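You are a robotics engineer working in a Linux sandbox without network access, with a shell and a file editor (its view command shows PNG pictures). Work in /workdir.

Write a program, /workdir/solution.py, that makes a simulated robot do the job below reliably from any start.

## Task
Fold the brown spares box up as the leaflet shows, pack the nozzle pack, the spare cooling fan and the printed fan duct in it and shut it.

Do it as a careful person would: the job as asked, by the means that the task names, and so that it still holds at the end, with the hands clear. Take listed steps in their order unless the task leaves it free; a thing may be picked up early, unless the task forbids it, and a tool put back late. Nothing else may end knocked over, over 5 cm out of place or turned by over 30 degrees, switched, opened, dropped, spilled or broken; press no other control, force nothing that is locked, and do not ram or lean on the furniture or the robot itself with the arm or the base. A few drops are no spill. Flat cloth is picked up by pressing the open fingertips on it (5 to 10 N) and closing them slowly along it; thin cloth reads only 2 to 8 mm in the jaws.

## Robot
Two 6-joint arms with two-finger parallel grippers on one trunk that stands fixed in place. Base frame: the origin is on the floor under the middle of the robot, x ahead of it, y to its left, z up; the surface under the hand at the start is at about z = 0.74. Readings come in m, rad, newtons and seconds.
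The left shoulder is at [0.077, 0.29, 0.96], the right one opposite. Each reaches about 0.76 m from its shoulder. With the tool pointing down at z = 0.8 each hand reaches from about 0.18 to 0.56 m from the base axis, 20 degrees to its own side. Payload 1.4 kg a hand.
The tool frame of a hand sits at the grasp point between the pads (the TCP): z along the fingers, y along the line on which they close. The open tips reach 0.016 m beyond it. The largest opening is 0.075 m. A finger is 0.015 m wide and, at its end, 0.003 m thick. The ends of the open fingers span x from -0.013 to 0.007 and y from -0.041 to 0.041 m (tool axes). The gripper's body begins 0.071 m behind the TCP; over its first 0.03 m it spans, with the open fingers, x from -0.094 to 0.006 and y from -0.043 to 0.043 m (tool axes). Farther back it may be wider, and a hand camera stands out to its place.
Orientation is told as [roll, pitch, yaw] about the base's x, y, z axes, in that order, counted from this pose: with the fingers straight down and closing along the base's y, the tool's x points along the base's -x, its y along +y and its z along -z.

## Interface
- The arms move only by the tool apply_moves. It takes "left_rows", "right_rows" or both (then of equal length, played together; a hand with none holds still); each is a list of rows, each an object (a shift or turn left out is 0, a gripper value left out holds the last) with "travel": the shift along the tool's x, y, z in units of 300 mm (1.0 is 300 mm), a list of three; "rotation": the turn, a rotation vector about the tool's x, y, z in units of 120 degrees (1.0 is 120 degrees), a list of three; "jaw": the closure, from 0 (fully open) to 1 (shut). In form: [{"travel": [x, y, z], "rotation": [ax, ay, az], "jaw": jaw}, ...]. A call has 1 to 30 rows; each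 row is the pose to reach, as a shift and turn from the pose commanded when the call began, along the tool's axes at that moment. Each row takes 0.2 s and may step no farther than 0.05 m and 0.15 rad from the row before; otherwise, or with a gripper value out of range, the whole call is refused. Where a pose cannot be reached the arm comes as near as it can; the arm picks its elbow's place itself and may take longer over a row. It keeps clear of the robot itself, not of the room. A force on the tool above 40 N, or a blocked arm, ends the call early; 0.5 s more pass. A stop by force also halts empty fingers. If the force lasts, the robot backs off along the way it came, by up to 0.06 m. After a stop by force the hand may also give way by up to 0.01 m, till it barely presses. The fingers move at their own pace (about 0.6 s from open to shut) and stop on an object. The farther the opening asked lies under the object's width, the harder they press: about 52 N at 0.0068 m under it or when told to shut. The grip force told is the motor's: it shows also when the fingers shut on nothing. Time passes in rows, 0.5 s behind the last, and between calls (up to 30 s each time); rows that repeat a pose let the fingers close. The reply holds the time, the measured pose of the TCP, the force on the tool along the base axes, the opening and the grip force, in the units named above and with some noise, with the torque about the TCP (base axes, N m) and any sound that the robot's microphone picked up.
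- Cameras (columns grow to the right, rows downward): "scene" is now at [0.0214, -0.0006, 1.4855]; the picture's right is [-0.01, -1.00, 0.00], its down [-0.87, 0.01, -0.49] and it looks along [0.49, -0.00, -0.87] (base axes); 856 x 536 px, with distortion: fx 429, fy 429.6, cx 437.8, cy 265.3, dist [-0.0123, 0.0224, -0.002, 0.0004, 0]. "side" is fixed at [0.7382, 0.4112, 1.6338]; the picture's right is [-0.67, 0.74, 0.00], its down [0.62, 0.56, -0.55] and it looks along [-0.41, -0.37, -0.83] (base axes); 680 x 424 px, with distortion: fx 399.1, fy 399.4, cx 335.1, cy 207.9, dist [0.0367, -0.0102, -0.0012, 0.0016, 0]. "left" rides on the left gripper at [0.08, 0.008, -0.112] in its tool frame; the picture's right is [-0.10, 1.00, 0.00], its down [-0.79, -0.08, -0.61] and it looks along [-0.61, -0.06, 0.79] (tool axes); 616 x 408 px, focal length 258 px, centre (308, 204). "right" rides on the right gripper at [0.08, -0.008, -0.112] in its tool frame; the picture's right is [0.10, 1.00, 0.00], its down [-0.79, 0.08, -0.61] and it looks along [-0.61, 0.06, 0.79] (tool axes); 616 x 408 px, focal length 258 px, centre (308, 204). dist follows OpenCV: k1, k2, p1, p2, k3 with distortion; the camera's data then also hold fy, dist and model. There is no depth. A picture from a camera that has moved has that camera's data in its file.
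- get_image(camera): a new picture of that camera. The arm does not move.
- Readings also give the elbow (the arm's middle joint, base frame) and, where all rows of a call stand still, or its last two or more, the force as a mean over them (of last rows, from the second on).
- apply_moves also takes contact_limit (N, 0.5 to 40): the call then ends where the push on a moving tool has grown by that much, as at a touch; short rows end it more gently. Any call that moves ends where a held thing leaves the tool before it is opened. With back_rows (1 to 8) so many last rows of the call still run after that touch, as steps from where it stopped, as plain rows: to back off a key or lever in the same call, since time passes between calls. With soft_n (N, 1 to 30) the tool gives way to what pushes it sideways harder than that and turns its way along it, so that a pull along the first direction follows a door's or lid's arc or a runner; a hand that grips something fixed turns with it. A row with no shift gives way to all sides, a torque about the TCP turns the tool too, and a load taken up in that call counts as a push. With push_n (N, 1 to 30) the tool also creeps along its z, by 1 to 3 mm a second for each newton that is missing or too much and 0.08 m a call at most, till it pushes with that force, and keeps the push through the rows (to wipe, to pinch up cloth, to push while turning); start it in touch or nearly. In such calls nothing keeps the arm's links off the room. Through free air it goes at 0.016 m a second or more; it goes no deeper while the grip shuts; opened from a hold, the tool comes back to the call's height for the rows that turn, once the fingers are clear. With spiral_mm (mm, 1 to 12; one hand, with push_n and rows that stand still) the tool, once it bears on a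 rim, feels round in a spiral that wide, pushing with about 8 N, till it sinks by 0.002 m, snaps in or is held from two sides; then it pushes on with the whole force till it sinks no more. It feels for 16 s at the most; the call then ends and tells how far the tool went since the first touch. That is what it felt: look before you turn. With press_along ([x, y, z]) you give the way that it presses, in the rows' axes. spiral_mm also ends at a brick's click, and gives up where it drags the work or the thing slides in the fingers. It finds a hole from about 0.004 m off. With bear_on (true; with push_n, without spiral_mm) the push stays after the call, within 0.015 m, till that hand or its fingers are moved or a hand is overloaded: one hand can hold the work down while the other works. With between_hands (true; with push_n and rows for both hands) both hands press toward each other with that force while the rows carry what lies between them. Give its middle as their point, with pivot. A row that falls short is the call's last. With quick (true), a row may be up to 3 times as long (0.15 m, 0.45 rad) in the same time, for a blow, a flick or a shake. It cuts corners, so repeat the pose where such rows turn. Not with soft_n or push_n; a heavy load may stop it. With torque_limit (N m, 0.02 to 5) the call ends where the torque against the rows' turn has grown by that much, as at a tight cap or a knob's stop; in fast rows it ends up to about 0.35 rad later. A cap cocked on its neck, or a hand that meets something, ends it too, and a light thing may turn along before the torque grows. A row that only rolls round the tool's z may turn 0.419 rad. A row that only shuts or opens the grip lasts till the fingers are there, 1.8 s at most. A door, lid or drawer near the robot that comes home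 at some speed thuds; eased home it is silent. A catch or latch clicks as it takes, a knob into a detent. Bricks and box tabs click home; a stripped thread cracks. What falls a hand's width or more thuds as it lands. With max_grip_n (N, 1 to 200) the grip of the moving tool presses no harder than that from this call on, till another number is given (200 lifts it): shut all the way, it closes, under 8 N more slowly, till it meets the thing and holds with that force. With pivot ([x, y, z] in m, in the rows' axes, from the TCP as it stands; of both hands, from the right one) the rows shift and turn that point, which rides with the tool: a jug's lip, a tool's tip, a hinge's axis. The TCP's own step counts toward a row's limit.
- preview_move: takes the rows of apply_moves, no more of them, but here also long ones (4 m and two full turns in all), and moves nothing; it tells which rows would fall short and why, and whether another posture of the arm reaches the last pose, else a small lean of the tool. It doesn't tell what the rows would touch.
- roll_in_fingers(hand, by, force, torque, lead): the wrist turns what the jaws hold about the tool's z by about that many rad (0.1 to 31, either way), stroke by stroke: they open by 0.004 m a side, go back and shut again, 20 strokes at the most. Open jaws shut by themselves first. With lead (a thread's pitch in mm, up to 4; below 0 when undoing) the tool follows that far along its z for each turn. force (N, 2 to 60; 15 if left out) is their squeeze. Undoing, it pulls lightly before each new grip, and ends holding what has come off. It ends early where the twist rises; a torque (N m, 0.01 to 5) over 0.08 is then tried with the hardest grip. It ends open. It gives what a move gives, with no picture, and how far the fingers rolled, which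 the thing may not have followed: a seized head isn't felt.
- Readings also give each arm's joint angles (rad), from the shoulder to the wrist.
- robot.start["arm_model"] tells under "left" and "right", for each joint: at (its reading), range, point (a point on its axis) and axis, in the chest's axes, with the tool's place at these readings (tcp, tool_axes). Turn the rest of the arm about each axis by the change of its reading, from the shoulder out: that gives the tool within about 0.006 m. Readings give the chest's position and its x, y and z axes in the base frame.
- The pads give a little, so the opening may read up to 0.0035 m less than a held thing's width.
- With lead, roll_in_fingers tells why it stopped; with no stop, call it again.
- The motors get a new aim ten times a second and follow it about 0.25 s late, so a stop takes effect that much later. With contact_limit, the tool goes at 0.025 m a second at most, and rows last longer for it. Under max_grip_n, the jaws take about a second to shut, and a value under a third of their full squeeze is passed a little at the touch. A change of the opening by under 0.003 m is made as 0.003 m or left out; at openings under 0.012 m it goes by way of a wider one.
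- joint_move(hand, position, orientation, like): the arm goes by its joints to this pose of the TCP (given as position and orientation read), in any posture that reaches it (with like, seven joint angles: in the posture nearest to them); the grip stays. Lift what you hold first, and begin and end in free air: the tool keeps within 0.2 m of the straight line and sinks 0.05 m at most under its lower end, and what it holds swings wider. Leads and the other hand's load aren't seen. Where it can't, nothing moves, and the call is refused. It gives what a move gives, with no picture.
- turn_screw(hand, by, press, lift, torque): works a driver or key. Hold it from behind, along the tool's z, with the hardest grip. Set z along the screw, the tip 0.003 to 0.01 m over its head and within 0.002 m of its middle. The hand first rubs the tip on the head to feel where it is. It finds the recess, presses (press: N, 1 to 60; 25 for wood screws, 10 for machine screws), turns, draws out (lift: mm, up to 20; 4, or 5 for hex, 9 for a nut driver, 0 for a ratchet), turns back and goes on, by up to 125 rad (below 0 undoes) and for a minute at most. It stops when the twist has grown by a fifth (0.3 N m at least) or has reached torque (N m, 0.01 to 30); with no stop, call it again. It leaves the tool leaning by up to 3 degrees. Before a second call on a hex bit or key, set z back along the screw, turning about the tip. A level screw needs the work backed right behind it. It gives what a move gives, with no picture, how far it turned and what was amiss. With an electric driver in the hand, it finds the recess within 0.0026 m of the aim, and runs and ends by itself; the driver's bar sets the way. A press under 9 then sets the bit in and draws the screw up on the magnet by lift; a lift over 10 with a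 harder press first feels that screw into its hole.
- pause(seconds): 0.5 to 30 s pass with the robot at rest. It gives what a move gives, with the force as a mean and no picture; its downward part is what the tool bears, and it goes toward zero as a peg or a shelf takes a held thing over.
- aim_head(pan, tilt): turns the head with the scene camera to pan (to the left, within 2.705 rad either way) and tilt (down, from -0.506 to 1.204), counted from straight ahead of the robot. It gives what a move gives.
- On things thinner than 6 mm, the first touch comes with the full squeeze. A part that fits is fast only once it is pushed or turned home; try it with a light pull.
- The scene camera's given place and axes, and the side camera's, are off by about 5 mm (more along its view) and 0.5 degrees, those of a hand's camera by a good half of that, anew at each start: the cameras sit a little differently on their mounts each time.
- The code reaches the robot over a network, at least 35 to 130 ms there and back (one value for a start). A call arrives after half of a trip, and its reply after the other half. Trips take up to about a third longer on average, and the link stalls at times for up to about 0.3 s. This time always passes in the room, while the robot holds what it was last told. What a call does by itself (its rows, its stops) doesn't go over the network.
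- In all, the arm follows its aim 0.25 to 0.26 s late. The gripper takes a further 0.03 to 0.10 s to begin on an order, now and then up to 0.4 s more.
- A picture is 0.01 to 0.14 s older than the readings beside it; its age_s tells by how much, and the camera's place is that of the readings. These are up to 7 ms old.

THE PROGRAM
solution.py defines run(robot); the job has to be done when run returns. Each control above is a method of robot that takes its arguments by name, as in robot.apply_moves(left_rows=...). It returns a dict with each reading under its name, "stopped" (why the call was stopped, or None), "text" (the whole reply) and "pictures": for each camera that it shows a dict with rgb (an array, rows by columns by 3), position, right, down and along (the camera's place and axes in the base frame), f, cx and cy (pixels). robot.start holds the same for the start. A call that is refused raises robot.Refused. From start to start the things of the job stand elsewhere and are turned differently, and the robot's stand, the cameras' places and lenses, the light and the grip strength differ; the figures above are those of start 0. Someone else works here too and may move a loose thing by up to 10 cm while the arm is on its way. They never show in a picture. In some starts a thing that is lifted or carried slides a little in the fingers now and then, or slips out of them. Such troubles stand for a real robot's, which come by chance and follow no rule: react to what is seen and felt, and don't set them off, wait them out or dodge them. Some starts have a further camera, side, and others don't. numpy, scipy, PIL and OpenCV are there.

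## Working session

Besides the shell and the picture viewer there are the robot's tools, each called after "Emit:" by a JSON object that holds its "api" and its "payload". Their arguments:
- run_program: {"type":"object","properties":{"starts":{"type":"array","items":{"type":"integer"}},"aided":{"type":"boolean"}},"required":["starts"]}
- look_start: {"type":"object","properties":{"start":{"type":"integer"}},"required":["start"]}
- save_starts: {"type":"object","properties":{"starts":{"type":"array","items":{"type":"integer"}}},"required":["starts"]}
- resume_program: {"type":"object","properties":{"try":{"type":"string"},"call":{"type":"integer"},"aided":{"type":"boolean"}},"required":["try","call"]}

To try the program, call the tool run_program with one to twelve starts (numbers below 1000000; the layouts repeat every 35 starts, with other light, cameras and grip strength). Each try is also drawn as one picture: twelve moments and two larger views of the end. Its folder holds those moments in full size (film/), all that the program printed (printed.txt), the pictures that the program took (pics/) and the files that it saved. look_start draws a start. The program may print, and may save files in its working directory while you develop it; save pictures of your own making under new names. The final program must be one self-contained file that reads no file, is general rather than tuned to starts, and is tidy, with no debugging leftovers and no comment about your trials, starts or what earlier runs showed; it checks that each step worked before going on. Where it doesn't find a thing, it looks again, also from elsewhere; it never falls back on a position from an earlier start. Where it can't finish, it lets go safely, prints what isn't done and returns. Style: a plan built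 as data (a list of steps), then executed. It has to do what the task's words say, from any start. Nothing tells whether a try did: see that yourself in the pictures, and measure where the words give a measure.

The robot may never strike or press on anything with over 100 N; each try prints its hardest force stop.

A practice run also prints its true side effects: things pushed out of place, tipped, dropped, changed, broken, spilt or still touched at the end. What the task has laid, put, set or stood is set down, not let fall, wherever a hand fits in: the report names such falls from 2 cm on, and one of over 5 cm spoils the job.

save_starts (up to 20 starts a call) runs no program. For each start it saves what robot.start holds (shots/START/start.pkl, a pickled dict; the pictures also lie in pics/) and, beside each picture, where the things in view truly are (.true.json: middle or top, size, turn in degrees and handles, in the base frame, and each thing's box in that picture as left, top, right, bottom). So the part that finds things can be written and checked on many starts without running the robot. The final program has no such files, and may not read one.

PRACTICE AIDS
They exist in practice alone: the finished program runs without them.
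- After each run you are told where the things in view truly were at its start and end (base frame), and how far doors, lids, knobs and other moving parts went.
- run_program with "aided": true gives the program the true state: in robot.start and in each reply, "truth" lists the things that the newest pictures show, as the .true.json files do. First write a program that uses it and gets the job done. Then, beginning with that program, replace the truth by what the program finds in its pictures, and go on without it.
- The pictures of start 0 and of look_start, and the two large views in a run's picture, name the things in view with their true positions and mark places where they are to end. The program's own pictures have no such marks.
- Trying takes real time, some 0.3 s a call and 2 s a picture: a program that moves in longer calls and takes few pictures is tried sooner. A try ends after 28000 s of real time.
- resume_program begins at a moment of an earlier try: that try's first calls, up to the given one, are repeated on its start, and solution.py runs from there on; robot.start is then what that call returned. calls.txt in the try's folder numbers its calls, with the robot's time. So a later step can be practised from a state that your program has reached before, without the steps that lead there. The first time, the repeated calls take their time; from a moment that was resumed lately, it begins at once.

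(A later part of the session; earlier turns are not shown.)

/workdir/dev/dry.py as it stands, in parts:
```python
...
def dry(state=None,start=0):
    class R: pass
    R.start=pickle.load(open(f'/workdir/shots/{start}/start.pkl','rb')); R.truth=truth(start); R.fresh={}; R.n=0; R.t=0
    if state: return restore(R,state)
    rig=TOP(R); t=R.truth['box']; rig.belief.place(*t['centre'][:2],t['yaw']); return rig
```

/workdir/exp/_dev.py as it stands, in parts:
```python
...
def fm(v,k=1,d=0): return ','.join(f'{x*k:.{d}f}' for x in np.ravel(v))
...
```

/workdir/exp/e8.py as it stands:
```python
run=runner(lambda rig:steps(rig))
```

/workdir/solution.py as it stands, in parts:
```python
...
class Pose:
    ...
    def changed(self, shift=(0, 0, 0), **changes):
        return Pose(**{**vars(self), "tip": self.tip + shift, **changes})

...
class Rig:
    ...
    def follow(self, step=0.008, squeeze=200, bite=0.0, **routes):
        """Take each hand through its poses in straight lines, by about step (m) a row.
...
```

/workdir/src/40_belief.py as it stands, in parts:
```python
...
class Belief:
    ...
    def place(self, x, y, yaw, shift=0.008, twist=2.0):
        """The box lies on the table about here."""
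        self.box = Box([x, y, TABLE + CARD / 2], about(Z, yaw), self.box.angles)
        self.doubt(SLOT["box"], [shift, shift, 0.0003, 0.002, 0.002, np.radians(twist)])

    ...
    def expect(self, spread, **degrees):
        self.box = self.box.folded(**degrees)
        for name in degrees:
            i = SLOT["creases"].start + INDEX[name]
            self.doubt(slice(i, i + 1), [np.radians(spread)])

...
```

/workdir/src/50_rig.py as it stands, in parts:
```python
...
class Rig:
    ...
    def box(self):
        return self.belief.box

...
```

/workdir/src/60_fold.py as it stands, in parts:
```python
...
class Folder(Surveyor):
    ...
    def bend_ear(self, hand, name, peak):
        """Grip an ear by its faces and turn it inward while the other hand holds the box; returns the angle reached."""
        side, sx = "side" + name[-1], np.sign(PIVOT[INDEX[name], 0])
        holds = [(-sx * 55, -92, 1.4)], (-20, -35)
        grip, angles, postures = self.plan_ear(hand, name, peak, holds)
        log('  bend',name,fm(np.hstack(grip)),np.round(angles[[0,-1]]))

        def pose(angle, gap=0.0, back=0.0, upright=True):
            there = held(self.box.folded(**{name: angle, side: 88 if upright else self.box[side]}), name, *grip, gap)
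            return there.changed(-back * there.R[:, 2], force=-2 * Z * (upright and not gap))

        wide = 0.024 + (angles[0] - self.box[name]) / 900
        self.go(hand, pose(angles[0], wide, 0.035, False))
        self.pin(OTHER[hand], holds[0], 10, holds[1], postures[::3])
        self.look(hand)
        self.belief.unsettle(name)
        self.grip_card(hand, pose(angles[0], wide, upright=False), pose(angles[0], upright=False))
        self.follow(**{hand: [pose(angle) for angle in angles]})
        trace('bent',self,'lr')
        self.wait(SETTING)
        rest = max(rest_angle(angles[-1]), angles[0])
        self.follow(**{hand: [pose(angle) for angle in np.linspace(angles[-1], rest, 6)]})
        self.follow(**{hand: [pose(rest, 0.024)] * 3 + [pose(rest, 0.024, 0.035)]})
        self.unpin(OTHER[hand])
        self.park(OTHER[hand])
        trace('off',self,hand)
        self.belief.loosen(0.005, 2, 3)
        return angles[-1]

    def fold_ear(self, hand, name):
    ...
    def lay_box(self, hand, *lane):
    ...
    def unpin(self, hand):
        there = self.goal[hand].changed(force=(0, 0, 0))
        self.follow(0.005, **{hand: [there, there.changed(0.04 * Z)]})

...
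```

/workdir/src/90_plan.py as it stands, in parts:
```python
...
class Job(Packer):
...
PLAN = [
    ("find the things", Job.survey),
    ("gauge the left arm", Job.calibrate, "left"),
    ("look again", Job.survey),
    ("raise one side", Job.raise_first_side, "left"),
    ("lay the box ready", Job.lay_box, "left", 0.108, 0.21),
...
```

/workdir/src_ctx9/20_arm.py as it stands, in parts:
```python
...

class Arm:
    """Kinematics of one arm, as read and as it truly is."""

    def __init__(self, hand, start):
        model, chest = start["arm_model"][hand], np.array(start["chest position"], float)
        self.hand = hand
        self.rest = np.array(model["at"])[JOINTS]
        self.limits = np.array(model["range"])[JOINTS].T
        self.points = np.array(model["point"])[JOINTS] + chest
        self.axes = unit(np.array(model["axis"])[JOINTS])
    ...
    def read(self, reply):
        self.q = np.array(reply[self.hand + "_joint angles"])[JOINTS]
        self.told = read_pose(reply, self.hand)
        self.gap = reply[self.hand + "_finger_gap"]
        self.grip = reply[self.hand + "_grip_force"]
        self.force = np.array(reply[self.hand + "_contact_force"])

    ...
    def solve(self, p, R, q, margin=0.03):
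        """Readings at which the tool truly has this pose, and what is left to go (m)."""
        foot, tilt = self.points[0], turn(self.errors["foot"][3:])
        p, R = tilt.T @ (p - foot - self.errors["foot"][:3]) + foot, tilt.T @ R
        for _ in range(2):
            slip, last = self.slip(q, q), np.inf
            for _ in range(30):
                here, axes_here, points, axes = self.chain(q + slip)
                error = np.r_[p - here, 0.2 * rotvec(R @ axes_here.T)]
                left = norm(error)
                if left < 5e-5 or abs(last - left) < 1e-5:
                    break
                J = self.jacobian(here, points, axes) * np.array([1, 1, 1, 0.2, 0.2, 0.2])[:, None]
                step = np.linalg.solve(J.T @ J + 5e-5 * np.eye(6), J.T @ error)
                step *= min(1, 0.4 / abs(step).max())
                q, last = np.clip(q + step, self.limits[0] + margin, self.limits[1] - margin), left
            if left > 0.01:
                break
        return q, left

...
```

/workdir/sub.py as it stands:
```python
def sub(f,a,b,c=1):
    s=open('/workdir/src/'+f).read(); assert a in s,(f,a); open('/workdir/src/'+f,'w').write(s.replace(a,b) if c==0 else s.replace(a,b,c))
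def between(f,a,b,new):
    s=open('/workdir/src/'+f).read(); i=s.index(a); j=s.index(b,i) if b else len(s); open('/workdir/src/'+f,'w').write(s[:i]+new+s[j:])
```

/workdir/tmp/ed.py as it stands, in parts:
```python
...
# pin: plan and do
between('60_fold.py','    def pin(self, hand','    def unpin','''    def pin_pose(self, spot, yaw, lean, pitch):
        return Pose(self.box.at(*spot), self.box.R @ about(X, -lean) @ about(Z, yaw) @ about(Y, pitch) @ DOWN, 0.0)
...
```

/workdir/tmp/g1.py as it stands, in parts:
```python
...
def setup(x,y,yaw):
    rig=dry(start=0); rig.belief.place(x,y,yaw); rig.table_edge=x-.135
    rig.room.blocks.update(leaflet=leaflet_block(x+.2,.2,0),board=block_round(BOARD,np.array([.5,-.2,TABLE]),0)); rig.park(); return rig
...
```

```bash
cd /workdir; cat src/70_pack.py src/90_plan.py src/99_run.py; cat exp/_dev.py
```

```text
# ---------------------------------------------------------------- packing

# Place on the box's floor (mm), and the yaws in the box that suit each spare.
BERTHS = {FAN: ((31, 35), (0, 90, 180, 270)), DUCT: ((-31, 35), (0, 90, 180, 270)), PACK: ((0, -23), (0, 180))}
HOLD = 12             # newtons with which a spare is gripped


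def grip_on(name, foot, yaw, side, pitch, play=0.0, skew=0.0):
    """The fingertips at a spare's foot, closing along its y (side 0, 180) or its x (side 90, 270)."""
    width = np.ptp(SPARES[name], axis=0)[0 if side % 180 else 1]
    if name == DUCT and side % 180:
        foot, width = foot + about(Z, yaw) @ (0, 0.014, 0), 0.028
    R = about(Z, yaw + side + skew) @ about(Y, pitch) @ DOWN
    return Pose(foot + 0.006 * sin(abs(pitch)) * Z, R, min(width + play, OPEN))


def above(pose, height=0.06):
    return pose.changed(height * (Z - 0.4 * pose.R[:, 2]))


class Packer(Folder):
    """Puts the spares in the box."""

    def berths(self, name):
        """Where in the box a spare is to lie: at its own place, or the nearest one that is free."""
        wanted, yaws = BERTHS[name]
        outline = SPARES[name][SPARES[name][:, 2] == 0] * 1000
        rim = np.vstack([outline, (outline + np.roll(outline, 1, 0)) / 2, [[0, 0, 0]]])

        def cost(place):
            points = np.array([self.box.at(*point) for point in rim + (*place, 8)])
            room = min([0.01] + [block_distance(points, *self.room.blocks[other]).min() for other in self.stowed])
            return norm(np.subtract(place, wanted)) / 1000 - 20 * room

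        place = min([wanted, *product(range(-35, 36, 7), range(-23, 36, 6))], key=cost)
        return [(self.box.at(*place, 1.4), self.box.yaw + yaw) for yaw in yaws]

    def halts(self, hand):
        """Free places within easy reach where a spare can be set down to be gripped anew."""
        shoulder, places = self.arms[hand].points[0], []
        for radius, bearing in product((0.42, 0.47, 0.37), range(-15, 46, 6)):
            foot = self.ground(shoulder + about(Z, bearing * -np.sign(shoulder[1])) @ X * radius)
            rim = foot + 0.045 * np.array([(cos(a), sin(a), 0.1) for a in range(0, 360, 45)])
            level = all(self.ground(point)[2] == foot[2] for point in rim) and rim[:, 0].min() > self.table_edge
            room = [block_distance(foot, *block) for key, block in self.room.blocks.items() if key != "board"]
            if level and min(self.box.distance(foot), *room) > 0.06:
                places += [(foot, bearing * -np.sign(shoulder[1]) + yaw) for yaw in range(0, 360, 90)]
        return places[:16]

    def best_setting(self, hand, name, side, pitch, places):
        """How well, where among places and at what pitch a spare gripped in this way can be set down."""
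        def worth(way):
            pose = grip_on(name, *places[way[0]], side, way[1], 0.008)
            ease = self.ease(hand, [above(pose, 0.07), pose.changed(0.006 * Z)], ())
            return min(ease, 0.2) + 1 - (way[1] - pitch) / 60 if ease else 0

        way = max(product(range(len(places)), (pitch, pitch + 12)), key=worth)
        return worth(way), *way

    def plan_move(self, hand, name, places, skews=(0,)):
        """Side, pitch and skew of the grip that takes a spare to one of the places most easily, or None."""
        ways = []
        for side, pitch, skew in product((0, 90, 180, 270), (-15, -30, -45, -52), skews):
            pose = grip_on(name, *self.spares[name], side, pitch, 0.024, skew)
            ease = self.ease(hand, [above(pose), pose.changed(0.006 * Z)])
            setting = ease and self.best_setting(hand, name, side, pitch, places)[0]
            if setting:
                narrow = name == DUCT and side % 180
                ways.append((min(ease, 0.2) + setting + pitch / 400 - abs(skew) / 200 + 0.05 * bool(narrow), side, pitch, skew))
        log('  move',name,fm(max(ways),1,2) if ways else None)
        return max(ways)[1:] if ways else None

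    def sight(self, hand, name, near):
        """Find a spare by the hand's camera; one in the box has to be looked at from high above."""
        if self.box.distance(near) < 0.01:
            self.view(hand)
            camera = self.look(hand)
        else:
            camera = self.picture(hand)
        if not self.find_spare(name, camera, near, 0.14, 0.001):
            raise Setback(f"the {name} is not where it should be")

    def take_spare(self, hand, name):
        """Grip a spare and lift it."""
        for _ in range(4):
            self.room.blocks.pop(name, None)
            grip = self.plan_move(hand, name, self.berths(name))
            grip = grip or self.plan_move(hand, name, self.halts(hand), (0, 20, -20))
            if not grip:
                raise Setback(f"the {hand} arm does not reach the {name}")
            (side, pitch, skew), (foot, yaw) = grip, self.spares[name]
            self.go(hand, above(grip_on(name, foot, yaw, side, pitch, 0.05, skew)))
            self.sight(hand, name, foot)
            found, turned = self.spares[name][0], (self.spares[name][1] - yaw + ALIKE[name] / 2) % ALIKE[name] - ALIKE[name] / 2
            if norm(found - foot) < 0.025 and abs(turned) < 20:
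                break
        else:
            raise Setback(f"the {name} does not stay in one place")
        self.room.blocks.pop(name)
        pose = partial(grip_on, name, found, yaw + turned, side, pitch, skew=skew)
        self.go(hand, above(pose(0.026)))
        self.follow(0.005, **{hand: [above(pose(0.026), 0.03), pose(0.026).changed(0.004 * Z), pose(0.026).changed(-0.001 * Z)]})
        trace('down',self,hand)
        self.follow(0.003, HOLD, 0.02, **{hand: [pose(-0.008)] * 4})
        self.carrying = name, side, pitch
        trace('shut',self,hand)
        self.follow(0.006, HOLD, 0.02, **{hand: [pose(-0.008).changed(0.015 * Z), above(pose(-0.008))]})
        trace('lifted',self,hand)

    def set_spare_down(self, hand, find_places):
        """Set the spare in the fingers down at one of the places that find_places gives, if the arm can."""
        (name, side, pitch), places = self.carrying, find_places()
        worth, choice, pitch = self.best_setting(hand, name, side, pitch, places)
        if not worth:
            return False

        def pose(play):
            return grip_on(name, *places[choice], side, pitch, play)

        self.go(hand, above(pose(0), 0.07).changed(gap=0.0))
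        if self.box.distance(pose(0).tip) < 0.01:
            self.room.laden = hand
            try:
                self.look(hand)
            finally:
                self.room.laden = None
            places = find_places()
        if self.arms[hand].gap < 0.012:
            raise Slipped(f"the {name} has left the fingers")
        self.follow(0.005, HOLD, 0.02, **{hand: [above(pose(-0.008), 0.065)]
                                          + [pose(-0.008).changed(z * Z) for z in (0.025, 0.006, -0.002)]})
        trace('set',self,hand)
        loose, self.carrying = pose(0).changed(gap=min(self.arms[hand].gap + 0.01, OPEN)), None
        self.follow(0.002, **{hand: [loose] * 3})
        self.follow(0.005, **{hand: [above(loose, 0.02), above(loose, 0.07)]})
        self.note_spare(name, *places[choice])
        trace('off',self,hand)
        return True

    def packed(self, name):
        """Whether a spare lies in the box, clear of where the wings and the flap will be."""
        foot, yaw = self.spares[name]
        corners = (SPARES[name] @ about(Z, yaw).T + foot - self.box.p) @ self.box.R
        if abs(corners[:, 0]).max() < 0.076 and corners[:, 1].min() > -0.054 and corners[:, 1].max() < 0.072:
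            self.stowed[name] = np.r_[(foot - self.box.p) @ self.box.R[:, :2] * 1000, 1.4], yaw - self.box.yaw
        return name in self.stowed

    def pack(self, hand, name):
        for _ in range(3):
            if not self.carrying:
                if self.packed(name):
                    return
                self.take_spare(hand, name)
            if not any(self.set_spare_down(hand, places) for places in (partial(self.berths, name), partial(self.halts, hand))):
                raise Setback(f"the {hand} arm finds no place for the {name}")
            self.sight(hand, name, self.spares[name][0])
        if not self.packed(name):
            raise Setback(f"the {name} is not in the box")


# ---------------------------------------------------------------- the job

class Job(Packer):

    def raise_side(self, hand, name):
        self.raise_panel(hand, name, 49.2, 87, 80, beyond=0, places=(0, 20, -20))

    def raise_first_side(self, hand):
        handy = self.arms[hand].points[0] + 0.38 * X
        nearer = min(("sideL", "sideR"), key=lambda name: norm(Crease(self.box, name).origin - handy) - self.box[name])
        self.raise_panel(hand, nearer, 49.2, 87, 60, beyond=0, places=(0, 25, -25))

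    def crease_inner_wall(self):
        self.raise_panel("left", "inner", 46.8, 52, 45, (3, 41), 0, places=(0, -15, 15, -30, 30))

    def curl_inner_wall(self):
        for _ in range(4):
            if self.box["inner"] > 85:
                return
            self.pinch("left", "inner", 46.8, 170, [53], range(-20, 21, 5), 30)
            self.gauge("left", "inner", 50, 93)
        raise Setback("the inner wall does not curl")

    def raise_front_wall(self):
        for _ in range(6):
            start = self.box["front"]
            if start > 47:
                return
            inset = np.interp(start, (0, 26, 33), (12, 16, 22))
            peak = self.pinch("left", "front", 56, 89, [inset], (-20, -25, -15, -30), 50)
            self.belief.expect(6, top=self.box["top"], inner=self.box["inner"])
            self.gauge("left", "front", start, rest_angle(peak))
        raise Setback("the front wall does not stay up")

    def lock_roll(self):
        if self.box["front"] < 84:
            self.pin("left", [(0, 100, 1.4), (0, 150, 1.4), (-40, 150, 1.4)], 10, (15, 0))
            self.staple("right")
            self.press_ridge("left")
            self.park("right")
            self.view()
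            self.belief.loosen(0.006, 2)
            self.look("left", [partial(self.belief.expect, 1.5, front=90, top=90, inner=90),
                               partial(self.belief.expect, 6, front=54, top=35, inner=83)])
        if self.box["front"] < 84:
            raise Setback("the tabs are not in their slots")
        self.belief.lock("front", "top", "inner", "sideL", "sideR", "fearL", "fearR")

    def is_shut(self):
        """The lid lies level only with its wings and flap inside."""
        return self.box["back"] + self.box["lid"] > 176

    def shut_lid(self):
        if not self.is_shut():
            self.sweep("left", 66)
            self.tuck_flap("right")
        self.park("right")
        self.view()
        self.belief.loosen(0.008, 3)
        self.look("left", [partial(self.belief.expect, 4, **choice) for choice in LID_CHOICES])
        if not self.is_shut():
            raise Setback("the lid is not shut")
        self.park()

    def let_go(self):
        """Take both hands off the work and out of the way; a spare in the fingers stays there."""
        if self.carrying and self.arms["right"].gap < 0.012:
            self.carrying = None
        for hand in HANDS:
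            here = self.here(hand)
            gap = 0.0 if self.carrying and hand == "right" else min(here.gap + 0.015, OPEN)
            free = here.changed(0.003 * Z, gap=gap)
            with suppress(Setback):
                self.follow(0.004, HOLD, **{hand: [free] * 3 + [free.changed(-0.04 * free.R[:, 2]), above(free, 0.07)]
                                            if here.tip[2] < TABLE + 0.2 else free})
        self.park()

    def recover(self):
        self.let_go()
        self.refind_box()
        self.search("leaflet or the board", self.find_surroundings)
        for name in SPARES:
            if name in self.stowed:
                self.note_spare(name, self.box.at(*self.stowed[name][0]), self.box.yaw + self.stowed[name][1])
            elif not (self.carrying and self.carrying[0] == name):
                self.search(name, partial(self.find_spare, name, reach=0.45))
        if self.lane and self.box["lid"] < 50:
            if abs(self.box.yaw) > 12 or norm(self.box_course()[-1].p - self.box.p) > 0.04:
                self.lay_box("left", *self.lane)
                self.park("left")

    def give_up(self):
        with suppress(Setback, self.robot.Refused):
            if self.carrying:
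                self.set_spare_down("right", partial(self.halts, "right"))
        with suppress(Setback, self.robot.Refused):
            self.let_go()


PLAN = [
    ("find the things", Job.survey),
    ("gauge the left arm", Job.calibrate, "left"),
    ("look again", Job.survey),
    ("raise one side", Job.raise_first_side, "left"),
    ("lay the box ready", Job.lay_box, "left", 0.108, 0.21),
    ("clear the way", Job.park, "left"),
    ("gauge the right arm", Job.calibrate, "right"),
    ("raise the near side", Job.raise_side, "left", "sideL"),
    ("raise the far side", Job.raise_side, "left", "sideR"),
    ("crease the inner wall", Job.crease_inner_wall),
    ("draw the box near", Job.lay_box, "left", 0.075, 0.21),
    *[("fold an ear in", Job.fold_ear, "left", ear) for ear in ("fearL", "fearR", "bearR", "bearL")],
    ("curl the inner wall", Job.curl_inner_wall),
    ("raise the front wall", Job.raise_front_wall),
    ("lay the box between the arms", Job.lay_box, "left", 0.105, 0.14),
    ("roll the front wall over till its tabs click", Job.lock_roll),
    ("crease the flap", Job.raise_panel, "left", "flap", 39.8, 55, 49),
    *[("fold a wing in", partial(Job.raise_panel, beyond=3, places=(0, 10, -10)), "left", wing, 40.5, 95, 90)
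      for wing in ("wingL", "wingR")],
    ("lift the lid", Job.lift_lid, "left"),
    ("stand the back wall up", Job.stand_lid, "left"),
    ("clear the way", Job.park, "left"),
    *[("pack the " + name, Job.pack, "right", name) for name in BERTHS],
    ("shut the lid", Job.shut_lid),
]


def carry_out(job, label, action, *arguments):
    """Take one step of the plan, starting anew from a fresh look after a setback; returns whether it worked."""
    for attempt in range(5):
        try:
            if attempt:
                job.recover()
            action(job, *arguments)
            return True
        except (Setback, job.robot.Refused) as setback:
            print(f"{label}: {setback}")
            setback_log(job,setback)
    return False


def run(robot):
    job = Job(robot)
    for done, step in enumerate(PLAN):
        if not carry_out(job, *step):
            job.give_up()
            print("Not done: " + "; ".join(label for label, *_ in PLAN[done:]))
            return
    print("The box is folded, packed and shut.")


# ================================================================ DEV HARNESS
import os, pickle, time, traceback
TRUTH={'left side':'sideL','right side':'sideR','left front ear':'fearL','right front ear':'fearR','left back ear':'bearL','right back ear':'bearR','front wall':'front','wall top':'top','inner wall':'inner','back wall':'back','lid':'lid','left lid wing':'wingL','right lid wing':'wingR','lid flap':'flap','':'box','nozzle pack':'pack','spare cooling fan':'fan','printed fan duct':'duct'}
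def log(*a):
    with open('log.txt','a') as f: print(*a,file=f)
SHOWN={}
def fm(v,k=1,d=0): return ','.join(f'{x*k:.{d}f}' for x in np.ravel(v))
class Spy:
    def __init__(s,robot):
        s.r=robot; s.start=robot.start; s.Refused=robot.Refused; s.n=0; s.truth={}; s.fresh={}; s.note(robot.start); s.t=0; s.hook=None
    def note(s,r):
        s.t=r.get('t',0) or getattr(s,'t',0); s.reply=r
        if 'truth' in r:
            s.fresh={}
            for t in r['truth']:
                n=TRUTH.get(t['name'].replace('brown spares box','').strip())
                if n: s.truth[n]=s.fresh[n]=t
        return r
    def __getattr__(s,name):
        def call(**k):
            s.n+=1; r=s.note(getattr(s.r,name)(**k))
            ex=[l for l in r.get('text','').split('\n') if l and not l.startswith(('stops so','left_','right_','t:','chest','head','left joints','right joints'))]
            if ex and name!='get_image': log('    >>',s.n,' '.join(ex)[:200])
            return r
        return call
def plain(rig):
    B=rig.belief
    return dict(n=rig.robot.n,box=(B.box.p,B.box.R,B.box.angles),scene=B.scene,P=B.P,seen=B.seen_at,locked=B.locked,blocks=rig.room.blocks,truth=rig.robot.truth,
        arms={h:dict(vars(a)) for h,a in rig.arms.items()},goal={h:dict(vars(g)) for h,g in rig.goal.items()},extra={k:v for k,v in vars(rig).items() if k not in ('robot','arms','belief','room','goal')})
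def mark(rig,name):
    pickle.dump(plain(rig),open(f'mark_{name}.pkl','wb')); log(f'== mark {name} call {rig.robot.n} t={rig.robot.t:.0f}')
def restore(robot,path):
    import glob
    run,name=path.split(':'); d=pickle.load(open((glob.glob(f'/workdir/runs/{run}')+glob.glob(f'/workdir/runs/{run}_*'))[0]+f'/mark_{name}.pkl','rb'))
    rig=TOP.__new__(TOP); rig.robot=robot; robot.n=d['n']; robot.truth={**d['truth'],**robot.truth}; rig.arms={}; rig.goal={}
    for h in HANDS:
        a=Arm.__new__(Arm); a.adrift=False; vars(a).update(d['arms'][h]); rig.arms[h]=a
        rig.goal[h]=Pose(**{k:v for k,v in d['goal'][h].items() if k!='point'})
    B=rig.belief=Belief(rig.arms); B.box=Box(*d['box']); B.scene=d['scene']; B.P=d['P']; B.seen_at=d['seen']; B.locked=d.get('locked',[])
    rig.room=Room(rig.arms); rig.room.blocks=d['blocks']; rig.heard=''; rig.table_edge=0.2; rig.glance=None; rig.spares={}; rig.tried=[]; rig.stowed={}; rig.lane=None; rig.carrying=None; vars(rig).update(d['extra'])
    return rig
def show(rig,tag='',hands=''):
    s=rig.robot; b=rig.box; o=f'{s.n:3d} {tag}'
    for h in hands:
        h={'l':'left','r':'right'}[h]; a=rig.arms[h]; g=rig.goal[h]; me=rig.here(h).by(g.finger)
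        o+=f" {h[0]}:{fm(b.R.T@(me.tip-b.p),1e3)} e {fm(b.R.T@(me.tip-g.tip),1e3)} dR {fm(np.degrees(b.R.T@rotvec(me.R@g.R.T)))} F {fm(b.R.T@a.force)} g{a.gap*1e3:.0f}/{a.grip:.0f} |"
    t=s.fresh.get('box')
    if t: o+=f" box {fm(b.R.T@(np.array(t['centre'])-b.p),1e3)} y{t['yaw']-b.yaw:.0f} t{t['tilt']}"
    ch=[(n,t['now']) for n,t in s.fresh.items() if 'now' in t and abs(t['now']-SHOWN.get(n,0))>1.5]; SHOWN.update(ch)
    log(o,' '.join(f"{n}={v:.0f}" for n,v in ch))
def beliefs(rig):
    log('    belief',' '.join(f"{n}={rig.box[n]:.0f}±{rig.belief.spread(n):.0f}" for n in NAMES[1:] if abs(rig.box[n])>.7 or rig.belief.spread(n)>1))
def cheat(rig,spread=2):
    rig.belief.expect(spread,**{n:t['now'] for n,t in rig.robot.fresh.items() if 'now' in t and (abs(t['now'])>.5 or abs(rig.box[n])>.5)})
def overlay(rig,name,edges,ok):
    im=edges.camera.image.astype(np.uint8)[...,::-1].copy()
    for (u,v),k in zip(edges.uv,ok): cv2.circle(im,(int(u*8),int(v*8)),6,(0,255,0) if k else (0,0,255),-1,cv2.LINE_AA,3)
    os.makedirs('ov',exist_ok=True); cv2.imwrite(f'ov/{rig.robot.n:03d}_{name}.png',im)
def peek(rig,name):
    if name in HANDS: a=rig.box.R.T@(rig.here(name).tip-rig.box.p)
    e,ok=rig.look(name); overlay(rig,name,e,ok)
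    d=fm(rig.box.R.T@(rig.here(name).tip-rig.box.p)-a,1e3,1) if name in HANDS else ''
    log(f'    look {rig.robot.n} {name} {ok.sum()}/{len(ok)} {d}')
def snap(rig,name='scene'): rig.robot.get_image(camera=name)
def runner(f,state=None):
    def run(robot):
        spy=Spy(robot); rig=restore(spy,state) if state else TOP(spy)
        try: f(rig)
        except Exception as e:
            log('EXC',repr(e),' < '.join(f'{x.name}:{x.lineno}' for x in traceback.extract_tb(e.__traceback__)[:0:-1])); show(rig,'end','lr'); snap(rig)
    return run
def dev_start(rig):
    """truth-aided start: place the box, calibrate both hands"""
    t=rig.robot.truth['box']; rig.belief.place(*t['centre'][:2],t['yaw'],0.002,0.6)
    rig.room.blocks['leaflet']=(np.array([t['centre'][0]+0.28,t['centre'][1]+.05,TABLE+.13]),np.eye(3),np.array([.08,.22,.135]))
    for h in HANDS: rig.belief.see_fingers(Camera(rig.robot.start['pictures'][h]),h)
def park(rig,h):
    a=rig.arms[h]; s=1 if h=='left' else -1
    rig.go(h,Pose([0.30,s*0.48,0.98],tool_axes(-Z,camera=np.array([-1,-s*.6,0]))))
def calibrate(rig,h,views):
    for (x,y,z),yaw,tilt in views:
        R=rig.box.R@about(Z,yaw)@about(X,tilt[0])@about(Y,tilt[1])@tool_axes(-Z,camera=-X)
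        try: rig.go(h,Pose(rig.box.at(x,y,z),R))
        except Setback as e: log('   skip',e); continue
        peek(rig,h)
def remark(rig):
    rig.room.blocks['leaflet']=leaflet_block(0.569,0.162,8.5)
    for a in rig.arms.values():
        if not hasattr(a,'wanted'): a.wanted=a.aim; a.lead=np.zeros(6)
def trace(tag,rig,hands=''):
    show(rig,tag,hands if hands=="lr" else hands[:1])
def seen_log(rig,name,before,e,ok):
    overlay(rig,name,e,ok); T=rig.robot.fresh; d=''
    if name in HANDS:
        now=rig.belief.snapshot(); a=rig.box.R.T@(rig.here(name).tip-rig.box.p); rig.belief.shift_from(before,np.zeros(STATES))
        d=fm(a-rig.box.R.T@(rig.here(name).tip-rig.box.p),1e3); rig.belief.shift_from(now,np.zeros(STATES))
    w=getattr(rig,'tried',None) and rig.tried[-1][0]; m=e.panel==INDEX.get(w or 'base'); d+=f' [{ok[m].sum()}/{m.sum()}]' if w and len(m) else ''
    log(f'    look {rig.robot.n} {name[0]} {ok.sum()}/{len(ok)} {d}',' '.join(f"{n}={rig.box[n]:.0f}/{T[n]['now']:.0f}" for n in NAMES[1:] if n in T and abs(rig.box[n]-T[n]['now'])>6.5))
def peek(rig,name): return rig.look(name)
_wait=Rig.wait
def _w(rig,t):
    _wait(rig,t)
    if getattr(rig,'check_aim',0):
        for h,a in rig.arms.items():
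            p,R,pts,ax=a.chain(a.q); J=a.jacobian(p,pts,ax); w=np.r_[a.force,rig.robot.reply[h+'_ft_torque']]
            log('   aim',h,fm(a.aim-a.q,1e3),'est',fm(-J.T@w/SERVO,1e3),'tip err',fm((J@(a.aim-a.q+J.T@w/SERVO))[:3],1e3,1))
Rig.wait=_w
TOP=Job
def setback_log(rig,e):
    log('!! SETBACK',str(e)[:90],' < '.join(f'{x.name}' for x in traceback.extract_tb(e.__traceback__)[:0:-1])); show(rig,'at','lr'); rig.robot.fails=getattr(rig.robot,'__dict__').get('fails',0)+1
    if rig.robot.fails>MAXFAIL: raise RuntimeError('too many setbacks')
MAXFAIL=5
def steps(rig,first=0,last=99):
    for k,step in list(enumerate(PLAN))[first:last+1]:
        log(f'-- {k} {step[0]} @{rig.robot.n}')
        if not carry_out(rig,*step): log('GAVE UP'); snap(rig); return
        mark(rig,str(k))
    log('ALL DONE')
```

```bash
cd /workdir; cat dev/dry.py; cat tmp/g1.py; cat tmp/g2.py; cat sm.py; cat lg.sh
```

```text
"""dry run: kinematics only. usage: from dry import *; rig=dry('028:R') or dry(start=5)"""
import sys,pickle,json,glob,shutil,os,time
shutil.copy('/workdir/solution.py','/workdir/tmp/sol.py'); sys.path.insert(0,'/workdir/tmp')
import sol
from sol import *
def _play(self,paths,**k):
    for h,p in paths.items():
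        a=self.arms[h]; a.rows(self.paced(h,p)); a.q=a.wanted.copy(); a.aim=a.q.copy(); a.gap=max(p[-1][1],0.03 if getattr(self,'carrying',None) else 0.002); a.told=a.chain(a.q)[:2]
Rig.play=_play; Rig.look=lambda s,n,g=(lambda:None,):(g[0](),None); Rig.wait=lambda s,t:None
sol.cheat=lambda *a:None; sol.log=lambda *a:print(*a); sol.trace=lambda *a:None; sol.snap=lambda *a:None; sol.mark=lambda *a:None; sol.show=lambda *a:None
def truth(s):
    T={}
    for f in glob.glob(f'/workdir/shots/{s}/pics/*.true.json'):
        d=json.load(open(f))
        for t in (d if isinstance(d,list) else d.get('things',d)):
            n=TRUTH.get(t['name'].replace('brown spares box','').strip())
            if n: T[n]=t
    return T
def dry(state=None,start=0):
    class R: pass
    R.start=pickle.load(open(f'/workdir/shots/{start}/start.pkl','rb')); R.truth=truth(start); R.fresh={}; R.n=0; R.t=0
    if state: return restore(R,state)
    rig=TOP(R); t=R.truth['box']; rig.belief.place(*t['centre'][:2],t['yaw']); return rig
import sys; sys.path.insert(0,'dev')
from dry import *
import io,contextlib,re
def _gauge(s,hand,name,low,high): s.belief.expect(1,**{name:high}); return high
Rig.gauge=_gauge
def fake_spare(s,name,*a): s.room.blocks[name]=block_round(SPARES[name],*s.spares[name]); return True
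Surveyor.find_spare=fake_spare; Rig.picture=lambda s,n:None
def setup(x,y,yaw):
    rig=dry(start=0); rig.belief.place(x,y,yaw); rig.table_edge=x-.135
    rig.room.blocks.update(leaflet=leaflet_block(x+.2,.2,0),board=block_round(BOARD,np.array([.5,-.2,TABLE]),0)); rig.park(); return rig
if __name__=='__main__':
  for x,y,yaw in eval(sys.argv[1]):
    rig=setup(x,y,yaw); o=f'{x} {y} {yaw}:'; t=time.time(); buf=io.StringIO()
    for k,(label,act,*args) in enumerate(PLAN):
        if k<4 or act in (Job.lay_box,Job.pack): continue
        try:
            with contextlib.redirect_stdout(buf): act(rig,*args)
        except Setback as e:
            o+=f' [{k} {str(e)[4:]}]'
            rig.belief.expect(1,**{4:dict(sideL=88),5:dict(sideR=88),6:dict(inner=52),7:dict(fearL=90),8:dict(fearR=90),9:dict(bearR=90),10:dict(bearL=90),11:dict(inner=93),12:dict(front=53),16:dict(front=90,top=90,inner=90),17:dict(flap=55),18:dict(wingL=95),19:dict(wingR=95),20:dict(back=31),21:dict(back=47,lid=20)}.get(k,{}))
            for h in HANDS:
                q=rig.posture(h,Pose((0.3,.48*(1 if h=='left' else -1),.98),DOWN)); rig.swing(h,[q],.075)
    L=buf.getvalue().splitlines()
    o+=f" pinches {sum('pinch' in l for l in L)} bends {sum('bend' in l for l in L)} "+' '.join(l.split()[0]+'='+l.split()[-1][:4] for l in L if l.split()[0] in ('pin','staple','press','back','sweep'))
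    print(o,f'{time.time()-t:.0f}s',flush=True)
exec(open('tmp/g1.py').read().split("if __name__")[0])
LAY=pickle.load(open('tmp/layouts.pkl','rb'))
LAY[13]['leaf']=(.62,.25,0); LAY[24]['leaf']=(.74,.2,0); LAY[32]['leaf']=(.63,.1,0)
def layout_(s):
    rig=dry(start=s); T=rig.robot.truth; rig.table_edge=round((LAY[s]['edge']-.017-.19)/.05)*.05+.19
    d=np.array(T['duct']['centre']); d[2]=TABLE
    rig.room.blocks.update(leaflet=leaflet_block(*LAY[s]['leaf']),board=block_round(BOARD,d,T['duct']['yaw']))
    for n,k in ((PACK,'pack'),(FAN,'fan'),(DUCT,'duct')):
        rig.spares[n]=np.r_[T[k]['centre'][:2],.749],T[k]['yaw']; fake_spare(rig,n)
    rig.park(); return rig
sol.log=lambda *a:L.append(' '.join(map(str,a)))
for s in eval(sys.argv[2]):
    rig=layout_(s); L=[]; o=f'{s} e{rig.table_edge:.2f}'
    if sys.argv[1]=='lay':
        try:
            rig.raise_first_side('left'); o+=' '+' '.join(l.split()[1] for l in L if 'pinch' in l)+f" {rig.box['sideL']:.0f},{rig.box['sideR']:.0f}"; rig.lay_box('left',.21)
        except Setback as e: o+=' FAIL '+str(e)
        print(o,[l for l in L if 'pinch' not in l],fm(rig.box.p[:2],1e3),flush=True)
    else:
        rig.belief.place(max(.39,rig.table_edge+.108),.14,0); rig.belief.expect(1,sideL=90,sideR=90,fearL=90,fearR=90,bearL=90,bearR=90,front=90,top=90,inner=90,back=48,lid=20,flap=58,wingL=95,wingR=95)
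        t=time.time()
        for n in BERTHS:
            try:
                L.clear(); rig.pack('right',n); o+=f" | {n[-4:]} "+' ; '.join(l.split()[-1].replace('.00','') for l in L if 'move' in l)
            except Setback as e: o+=f' | {n[-4:]} FAIL {e}'; rig.carrying=None; rig.park()
        print(o,f'{time.time()-t:.0f}s',flush=True)
#!/usr/bin/env python3
"""sm.py N [ctx]: compact summary of newest N runs (or run numbers given as 067,068)"""
import sys,glob,re,os
a=sys.argv[1] if len(sys.argv)>1 else '1'; ctx=int(sys.argv[2]) if len(sys.argv)>2 else 0
runs=sorted(glob.glob('/workdir/runs/*'))
ds=[d for d in runs if os.path.basename(d)[:3] in a.split(',')] if len(a)>2 else runs[-int(a):]
def sq(l): return re.sub(r'  +',' ',re.sub(r' dR [-0-9,]+| t0\b|np.float64','',l)).rstrip()[:190]
for d in ds:
    print('####',os.path.basename(d))
    if not os.path.exists(d+'/log.txt'): print(open(d+'/printed.txt').read()[-600:]); continue
    L=open(d+'/log.txt').read().split('\n'); marks=[]
    for i,l in enumerate(L):
        m=re.match(r'== mark (\S+) call (\d+) t=(\d+)',l)
        if m: marks.append(f'{m[1]}@{m[2]}'); t=m[3]
        if l.startswith(('!!','EXC','GAVE','ALL DONE')):
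            if marks: print(' ',' '.join(marks)); marks=[]
            if l.startswith(('!!','EXC')):
                for x in L[max(0,i-ctx):i]: print('    ',sq(x))
            print(f'{i+1}:',sq(l))
    if marks: print(' ',' '.join(marks))
#!/bin/bash
# lg.sh RUNGLOB from to [width]
d=$(ls -d /workdir/runs/$1* | head -1)
sed -n "${2:-1},${3:-999}p" $d/log.txt | grep -v -E "^  spare|^  room| bite " | sed -E 's/ dR [-0-9,]+//g; s/ t0//; s/np.float64//g; s/  +/ /g' | cut -c1-${4:-140}
```

```bash
cd /workdir; python3 - <<'E'
import re
s=open('dev/dry.py').read()
s=s.replace("Rig.look=lambda s,n,g=(lambda:None,):(g[0](),None)","Rig.look=lambda s,n,g=(lambda:None,),suspects=():g[0]()")
open('dev/dry.py','w').write(s)
s=open('tmp/g1.py').read()
s=s.replace("if k<4 or act in (Job.lay_box,Job.pack): continue","if k<7 or act in (Job.lay_box,Job.pack): continue")
s=s.replace("{4:dict(sideL=88),5:dict(sideR=88),6:dict(inner=52),7:dict(fearL=90),8:dict(fearR=90),9:dict(bearR=90),10:dict(bearL=90),11:dict(inner=93),12:dict(front=53),16:dict(front=90,top=90,inner=90),17:dict(flap=55),18:dict(wingL=95),19:dict(wingR=95),20:dict(back=31),21:dict(back=47,lid=20)}",
"{7:dict(sideL=88),8:dict(sideR=88),9:dict(inner=52),11:dict(fearL=90),12:dict(fearR=90),13:dict(bearR=90),14:dict(bearL=90),15:dict(inner=93),16:dict(front=53),18:dict(front=90,top=90,inner=90),19:dict(flap=55),20:dict(wingL=95),21:dict(wingR=95),22:dict(back=31),23:dict(back=47,lid=20)}")
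s=s.replace("        try:\n            with contextlib","        if k==18: rig.belief.place(max(x,.39),.14,yaw)\n        try:\n            with contextlib")
open('tmp/g1.py','w').write(s)
s=open('tmp/g2.py').read()
s=s.replace("rig.lay_box('left',.21)","rig.lay_box('left',.108,.21)")
open('tmp/g2.py','w').write(s)
E
(timeout 550 python3 tmp/g1.py "[(.41,.21,0),(.44,.21,3)]" > tmp/o1.txt 2>&1 &) ; timeout 550 python3 tmp/g1.py "[(.42,.19,-4),(.455,.23,0)]" > tmp/o2.txt 2>&1; sleep 5; cat tmp/o1.txt tmp/o2.txt
```

```text
0.41 0.21 0: [12 left arm does not reach] pinches 17 bends 4 pin=0.4 pin=0.34 pin=0.6 pin=0.55 pin=0.6 staple=0.74 press=0.6 back=0.63 pin=0.5 sweep=0.54 pin=0.39 sweep=0.34 pin=0.29 30s
0.44 0.21 3: pinches 18 bends 4 pin=0.27 pin=-0.0 pin=0.6 pin=0.5 pin=0.6 staple=0.71 press=0.6 back=0.63 pin=0.48 sweep=0.29 pin=0.39 sweep=0.41 pin=0.29 33s
0.42 0.19 -4: [12 right arm finds no free way] pinches 17 bends 4 pin=0.21 pin=-0.0 pin=0.6 pin=0.55 pin=0.6 staple=0.70 press=0.6 back=0.63 pin=0.51 sweep=0.55 pin=0.39 sweep=0.55 pin=0.29 32s
0.455 0.23 0: pinches 18 bends 4 pin=0.2 pin=-0.0 pin=0.59 pin=0.5 pin=0.6 staple=0.67 press=0.6 back=0.63 pin=0.47 sweep=0.54 pin=0.39 sweep=0.30 pin=0.29 37s
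```

```bash
cd /workdir; cat > tmp/g3.py <<'E'
exec(open('tmp/g1.py').read().split("if __name__")[0])
import traceback
for x,y,yaw in eval(sys.argv[1]):
    rig=setup(x,y,yaw); rig.belief.expect(1,sideL=87,sideR=87,inner=52,fearL=-10,fearR=-10,bearL=-10,bearR=-10); print('##',x,y,yaw)
    for ear in ("fearL","fearR"):
        try: rig.fold_ear('left',ear)
        except Setback as e: print('FAIL',e,' < '.join(f'{x.name}:{x.lineno}' for x in traceback.extract_tb(e.__traceback__)[:0:-1]))
E
(timeout 550 python3 tmp/g3.py "[(.41,.21,0),(.44,.21,3)]" > tmp/o1.txt 2>&1 &) ; timeout 550 python3 tmp/g3.py "[(.42,.19,-4),(.455,.23,0)]" > tmp/o2.txt 2>&1; sleep 3; cat tmp/o1.txt tmp/o2.txt | sed 's/np.float64//g'
```

```text
## 0.41 0.21 0
  bend fearL -117,-106,-24,1 [-10. 155.]
  pin (((55.0), -92, 1.4), 45, -20, -15) 0.4
  bend fearR 117,-106,180,1 [  2. 155.]
  pin (((-55.0), -92, 1.4), 0, -35, -30) 0.03
## 0.44 0.21 3
  bend fearL -117,-106,-24,1 [-10. 155.]
  pin (((55.0), -92, 1.4), 45, -35, -15) 0.29
  bend fearR 117,-106,180,1 [  2. 155.]
  pin (((-55.0), -92, 1.4), 0, -35, -30) 0.03
## 0.42 0.19 -4
  bend fearL -117,-106,-24,1 [-10. 155.]
  pin (((55.0), -92, 1.4), 45, -20, -15) 0.44
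  bend fearR 117,-106,180,1 [  2. 155.]
  pin (((-55.0), -92, 1.4), 0, -35, -30) 0.03
## 0.455 0.23 0
  bend fearL -117,-106,-24,1 [-10. 155.]
  pin (((55.0), -92, 1.4), 45, -35, -15) 0.29
  bend fearR 117,-106,180,1 [  2. 155.]
  pin (((-55.0), -92, 1.4), 0, -35, -30) 0.03
```

```bash
cd /workdir; sed -i 's/fearL=-10,fearR=-10,bearL=-10,bearR=-10/fearL=E,fearR=E,bearL=E,bearR=E/; s/for x,y,yaw in/for x,y,yaw,E in/' tmp/g3.py
(timeout 550 python3 tmp/g3.py "[(.41,.21,0,0),(.41,.21,0,-24)]" > tmp/o1.txt 2>&1 &) ; timeout 550 python3 tmp/g3.py "[(.42,.19,-4,0),(.42,.19,-4,-24)]" > tmp/o2.txt 2>&1; sleep 3; cat tmp/o1.txt tmp/o2.txt | sed 's/np.float64//g'
```

```text
## 0.41 0.21 0
  bend fearL -117,-106,-24,1 [  0. 155.]
  pin (((55.0), -92, 1.4), 45, -20, -15) 0.32
  bend fearR 117,-106,180,1 [  0. 155.]
  pin (((-55.0), -92, 1.4), 0, -35, -30) 0.01
## 0.41 0.21 0
  bend fearL -117,-106,-24,1 [-24. 155.]
  pin (((55.0), -92, 1.4), 45, -35, 0) 0.42
  bend fearR 117,-106,180,1 [ -0. 155.]
  pin (((-55.0), -92, 1.4), 0, -35, -30) 0.01
## 0.42 0.19 -4
  bend fearL -117,-106,-24,1 [  0. 155.]
  pin (((55.0), -92, 1.4), 45, -20, -15) 0.35
  bend fearR 117,-106,180,1 [  0. 155.]
  pin (((-55.0), -92, 1.4), 0, -35, -30) 0.01
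## 0.42 0.19 -4
  bend fearL -117,-106,-12,1 [-24. 155.]
  pin (((55.0), -92, 1.4), 45, -35, 0) 0.21
  bend fearR 117,-106,180,1 [ -0. 155.]
  pin (((-55.0), -92, 1.4), 0, -35, -30) 0.01
```

```bash
cd /workdir; cat > tmp/g4.py <<'E'
exec(open('tmp/g1.py').read().split("if __name__")[0])
import traceback
for x,y,yaw in eval(sys.argv[1]):
    rig=setup(x,y,yaw); print('##',x,y,yaw)
    for k,(label,act,*args) in list(enumerate(PLAN))[7:13]:
        if k==10: continue
        try: act(rig,*args)
        except Setback as e: print('FAIL',e,' < '.join(f'{x.name}:{x.lineno}' for x in traceback.extract_tb(e.__traceback__)[:0:-1])); print(fm(np.degrees(rig.box.angles))); print([fm(a.q,1,2) for a in rig.arms.values()])
E
(timeout 550 python3 tmp/g4.py "[(.41,.21,0)]" > tmp/o1.txt 2>&1 &) ; timeout 550 python3 tmp/g4.py "[(.42,.19,-4)]" > tmp/o2.txt 2>&1; sleep 3; cat tmp/o1.txt tmp/o2.txt | sed 's/np.float64//g' | grep -v pinch
```

```text
## 0.41 0.21 0
  bend fearL -117,-106,-24,1 [  0. 155.]
  pin (((55.0), -92, 1.4), 45, -20, -15) 0.4
  bend fearR 117,-106,192,1 [  0. 147.]
  pin (((-55.0), -92, 1.4), 0, -35, -30) 0.34
FAIL the left arm does not reach joint_path:1096 < follow:1116 < bend_ear:1580 < fold_ear:1592
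0,84,88,92,0,0,0,0,0,53,0,0,0,0,0
['0.31,1.24,0.69,1.41,1.49,0.35', '0.91,0.82,2.05,-0.24,1.68,1.02']
## 0.42 0.19 -4
  bend fearL -117,-106,-12,1 [  0. 155.]
  pin (((55.0), -92, 1.4), 45, -35, -15) 0.21
  bend fearR 117,-106,180,1 [  0. 155.]
  pin (((-55.0), -92, 1.4), 135, -35, 0) -0.02
FAIL the right arm finds no free way route:863 < go_to_posture:1208 < go:1203 < park:1280 < bend_ear:1582 < fold_ear:1592
0,84,88,92,0,0,0,0,0,53,0,0,0,0,0
['0.38,0.96,1.01,1.18,1.56,0.28', '0.89,0.65,1.81,0.14,1.24,-1.30']
```

```bash
cd /workdir; sed -n 1578,1581p solution.py; python3 - <<'E'
from sub import *
sub('60_fold.py',"holds = [(-sx * 55, -92, 1.4)], (-20, -35)","holds = [(-sx * 55, -92, 1.4), (-sx * 72, -100, 1.4)], (-20, -35, -45)")
sub('60_fold.py',"self.follow(0.005, **{hand: [there, there.changed(0.04 * Z)]})","self.follow(0.005, **{hand: [there, there.changed(0.02 * Z), there.changed(0.03 * Z - 0.04 * there.R[:, 2])]})")
E
./build.sh exp/e8.py
(timeout 550 python3 tmp/g4.py "[(.41,.21,0),(.44,.21,3)]" > tmp/o1.txt 2>&1 &) ; timeout 550 python3 tmp/g4.py "[(.42,.19,-4),(.455,.23,0)]" > tmp/o2.txt 2>&1; sleep 5; cat tmp/o1.txt tmp/o2.txt | sed 's/np.float64//g' | grep -v pinch
```

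```text
        rest = max(rest_angle(angles[-1]), angles[0])
        self.follow(**{hand: [pose(angle) for angle in np.linspace(angles[-1], rest, 6)]})
        self.follow(**{hand: [pose(rest, 0.024)] * 3 + [pose(rest, 0.024, 0.035)]})
        self.unpin(OTHER[hand])
## 0.41 0.21 0
  bend fearL -117,-106,-24,1 [  0. 155.]
  pin (((55.0), -92, 1.4), 45, -20, -15) 0.4
  bend fearR 117,-106,180,1 [  0. 155.]
  pin (((-72.0), -100, 1.4), 135, -35, 0) 0.15
## 0.44 0.21 3
  bend fearL -117,-106,-24,1 [  0. 155.]
  pin (((55.0), -92, 1.4), 45, -35, -15) 0.27
  bend fearR 117,-106,180,1 [  0. 155.]
  pin (((-72.0), -100, 1.4), 135, -35, 0) 0.12
## 0.42 0.19 -4
  bend fearL -117,-106,-12,1 [  0. 155.]
  pin (((55.0), -92, 1.4), 45, -35, -15) 0.21
  bend fearR 117,-106,180,1 [  0. 155.]
  pin (((-72.0), -100, 1.4), 135, -35, 0) 0.17
## 0.455 0.23 0
  bend fearL -117,-106,-12,1 [  0. 155.]
  pin (((55.0), -92, 1.4), 45, -35, -15) 0.2
  bend fearR 117,-106,180,1 [  0. 155.]
  pin (((-72.0), -100, 1.4), 135, -35, 0) 0.14
```

```bash
cd /workdir; python3 - <<'E'
from sub import *
sub('20_arm.py',"""                step = np.linalg.solve(J.T @ J + 5e-5 * np.eye(6), J.T @ error)
                step *= min(1, 0.4 / abs(step).max())
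                q, last = np.clip(q + step, self.limits[0] + margin, self.limits[1] - margin), left
""","""                step = damped(J, error)
                stuck = (q <= low) & (step < 0) | (q >= high) & (step > 0)
                if stuck.any():
                    step = damped(J * ~stuck, error)
                q, last = np.clip(q + step, low, high), left
""")
sub('20_arm.py',"""        p, R = tilt.T @ (p - foot - self.errors["foot"][:3]) + foot, tilt.T @ R
""","""        p, R = tilt.T @ (p - foot - self.errors["foot"][:3]) + foot, tilt.T @ R
        low, high = self.limits[0] + margin, self.limits[1] - margin
""")
sub('20_arm.py',"""class Arm:
""","""def damped(J, error):
    \"\"\"A bounded least-squares step of the joints.\"\"\"
    step = np.linalg.solve(J.T @ J + 5e-5 * np.eye(6), J.T @ error)
    return step * 0.4 / max(0.4, abs(step).max())


class Arm:
""")
E
./build.sh exp/e8.py
(timeout 550 python3 tmp/g1.py "[(.41,.21,0),(.44,.21,3)]" > tmp/o1.txt 2>&1 &) ; timeout 550 python3 tmp/g1.py "[(.42,.19,-4),(.455,.23,0)]" > tmp/o2.txt 2>&1; sleep 5; cat tmp/o1.txt tmp/o2.txt
```

```text
0.41 0.21 0: pinches 17 bends 4 pin=0.4 pin=0.15 pin=0.6 pin=0.55 pin=0.6 staple=0.74 press=0.6 back=0.63 pin=0.5 sweep=0.54 pin=0.39 sweep=0.34 pin=0.29 39s
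0.44 0.21 3: pinches 18 bends 4 pin=0.27 pin=0.12 pin=0.6 pin=0.5 pin=0.6 staple=0.71 press=0.6 back=0.63 pin=0.48 sweep=0.29 pin=0.39 sweep=0.41 pin=0.29 43s
0.42 0.19 -4: pinches 17 bends 4 pin=0.21 pin=0.17 pin=0.6 pin=0.55 pin=0.6 staple=0.70 press=0.6 back=0.63 pin=0.51 sweep=0.55 pin=0.39 sweep=0.55 pin=0.29 39s
0.455 0.23 0: pinches 18 bends 4 pin=0.2 pin=0.14 pin=0.6 pin=0.5 pin=0.6 staple=0.67 press=0.6 back=0.63 pin=0.47 sweep=0.54 pin=0.39 sweep=0.30 pin=0.29 45s
```

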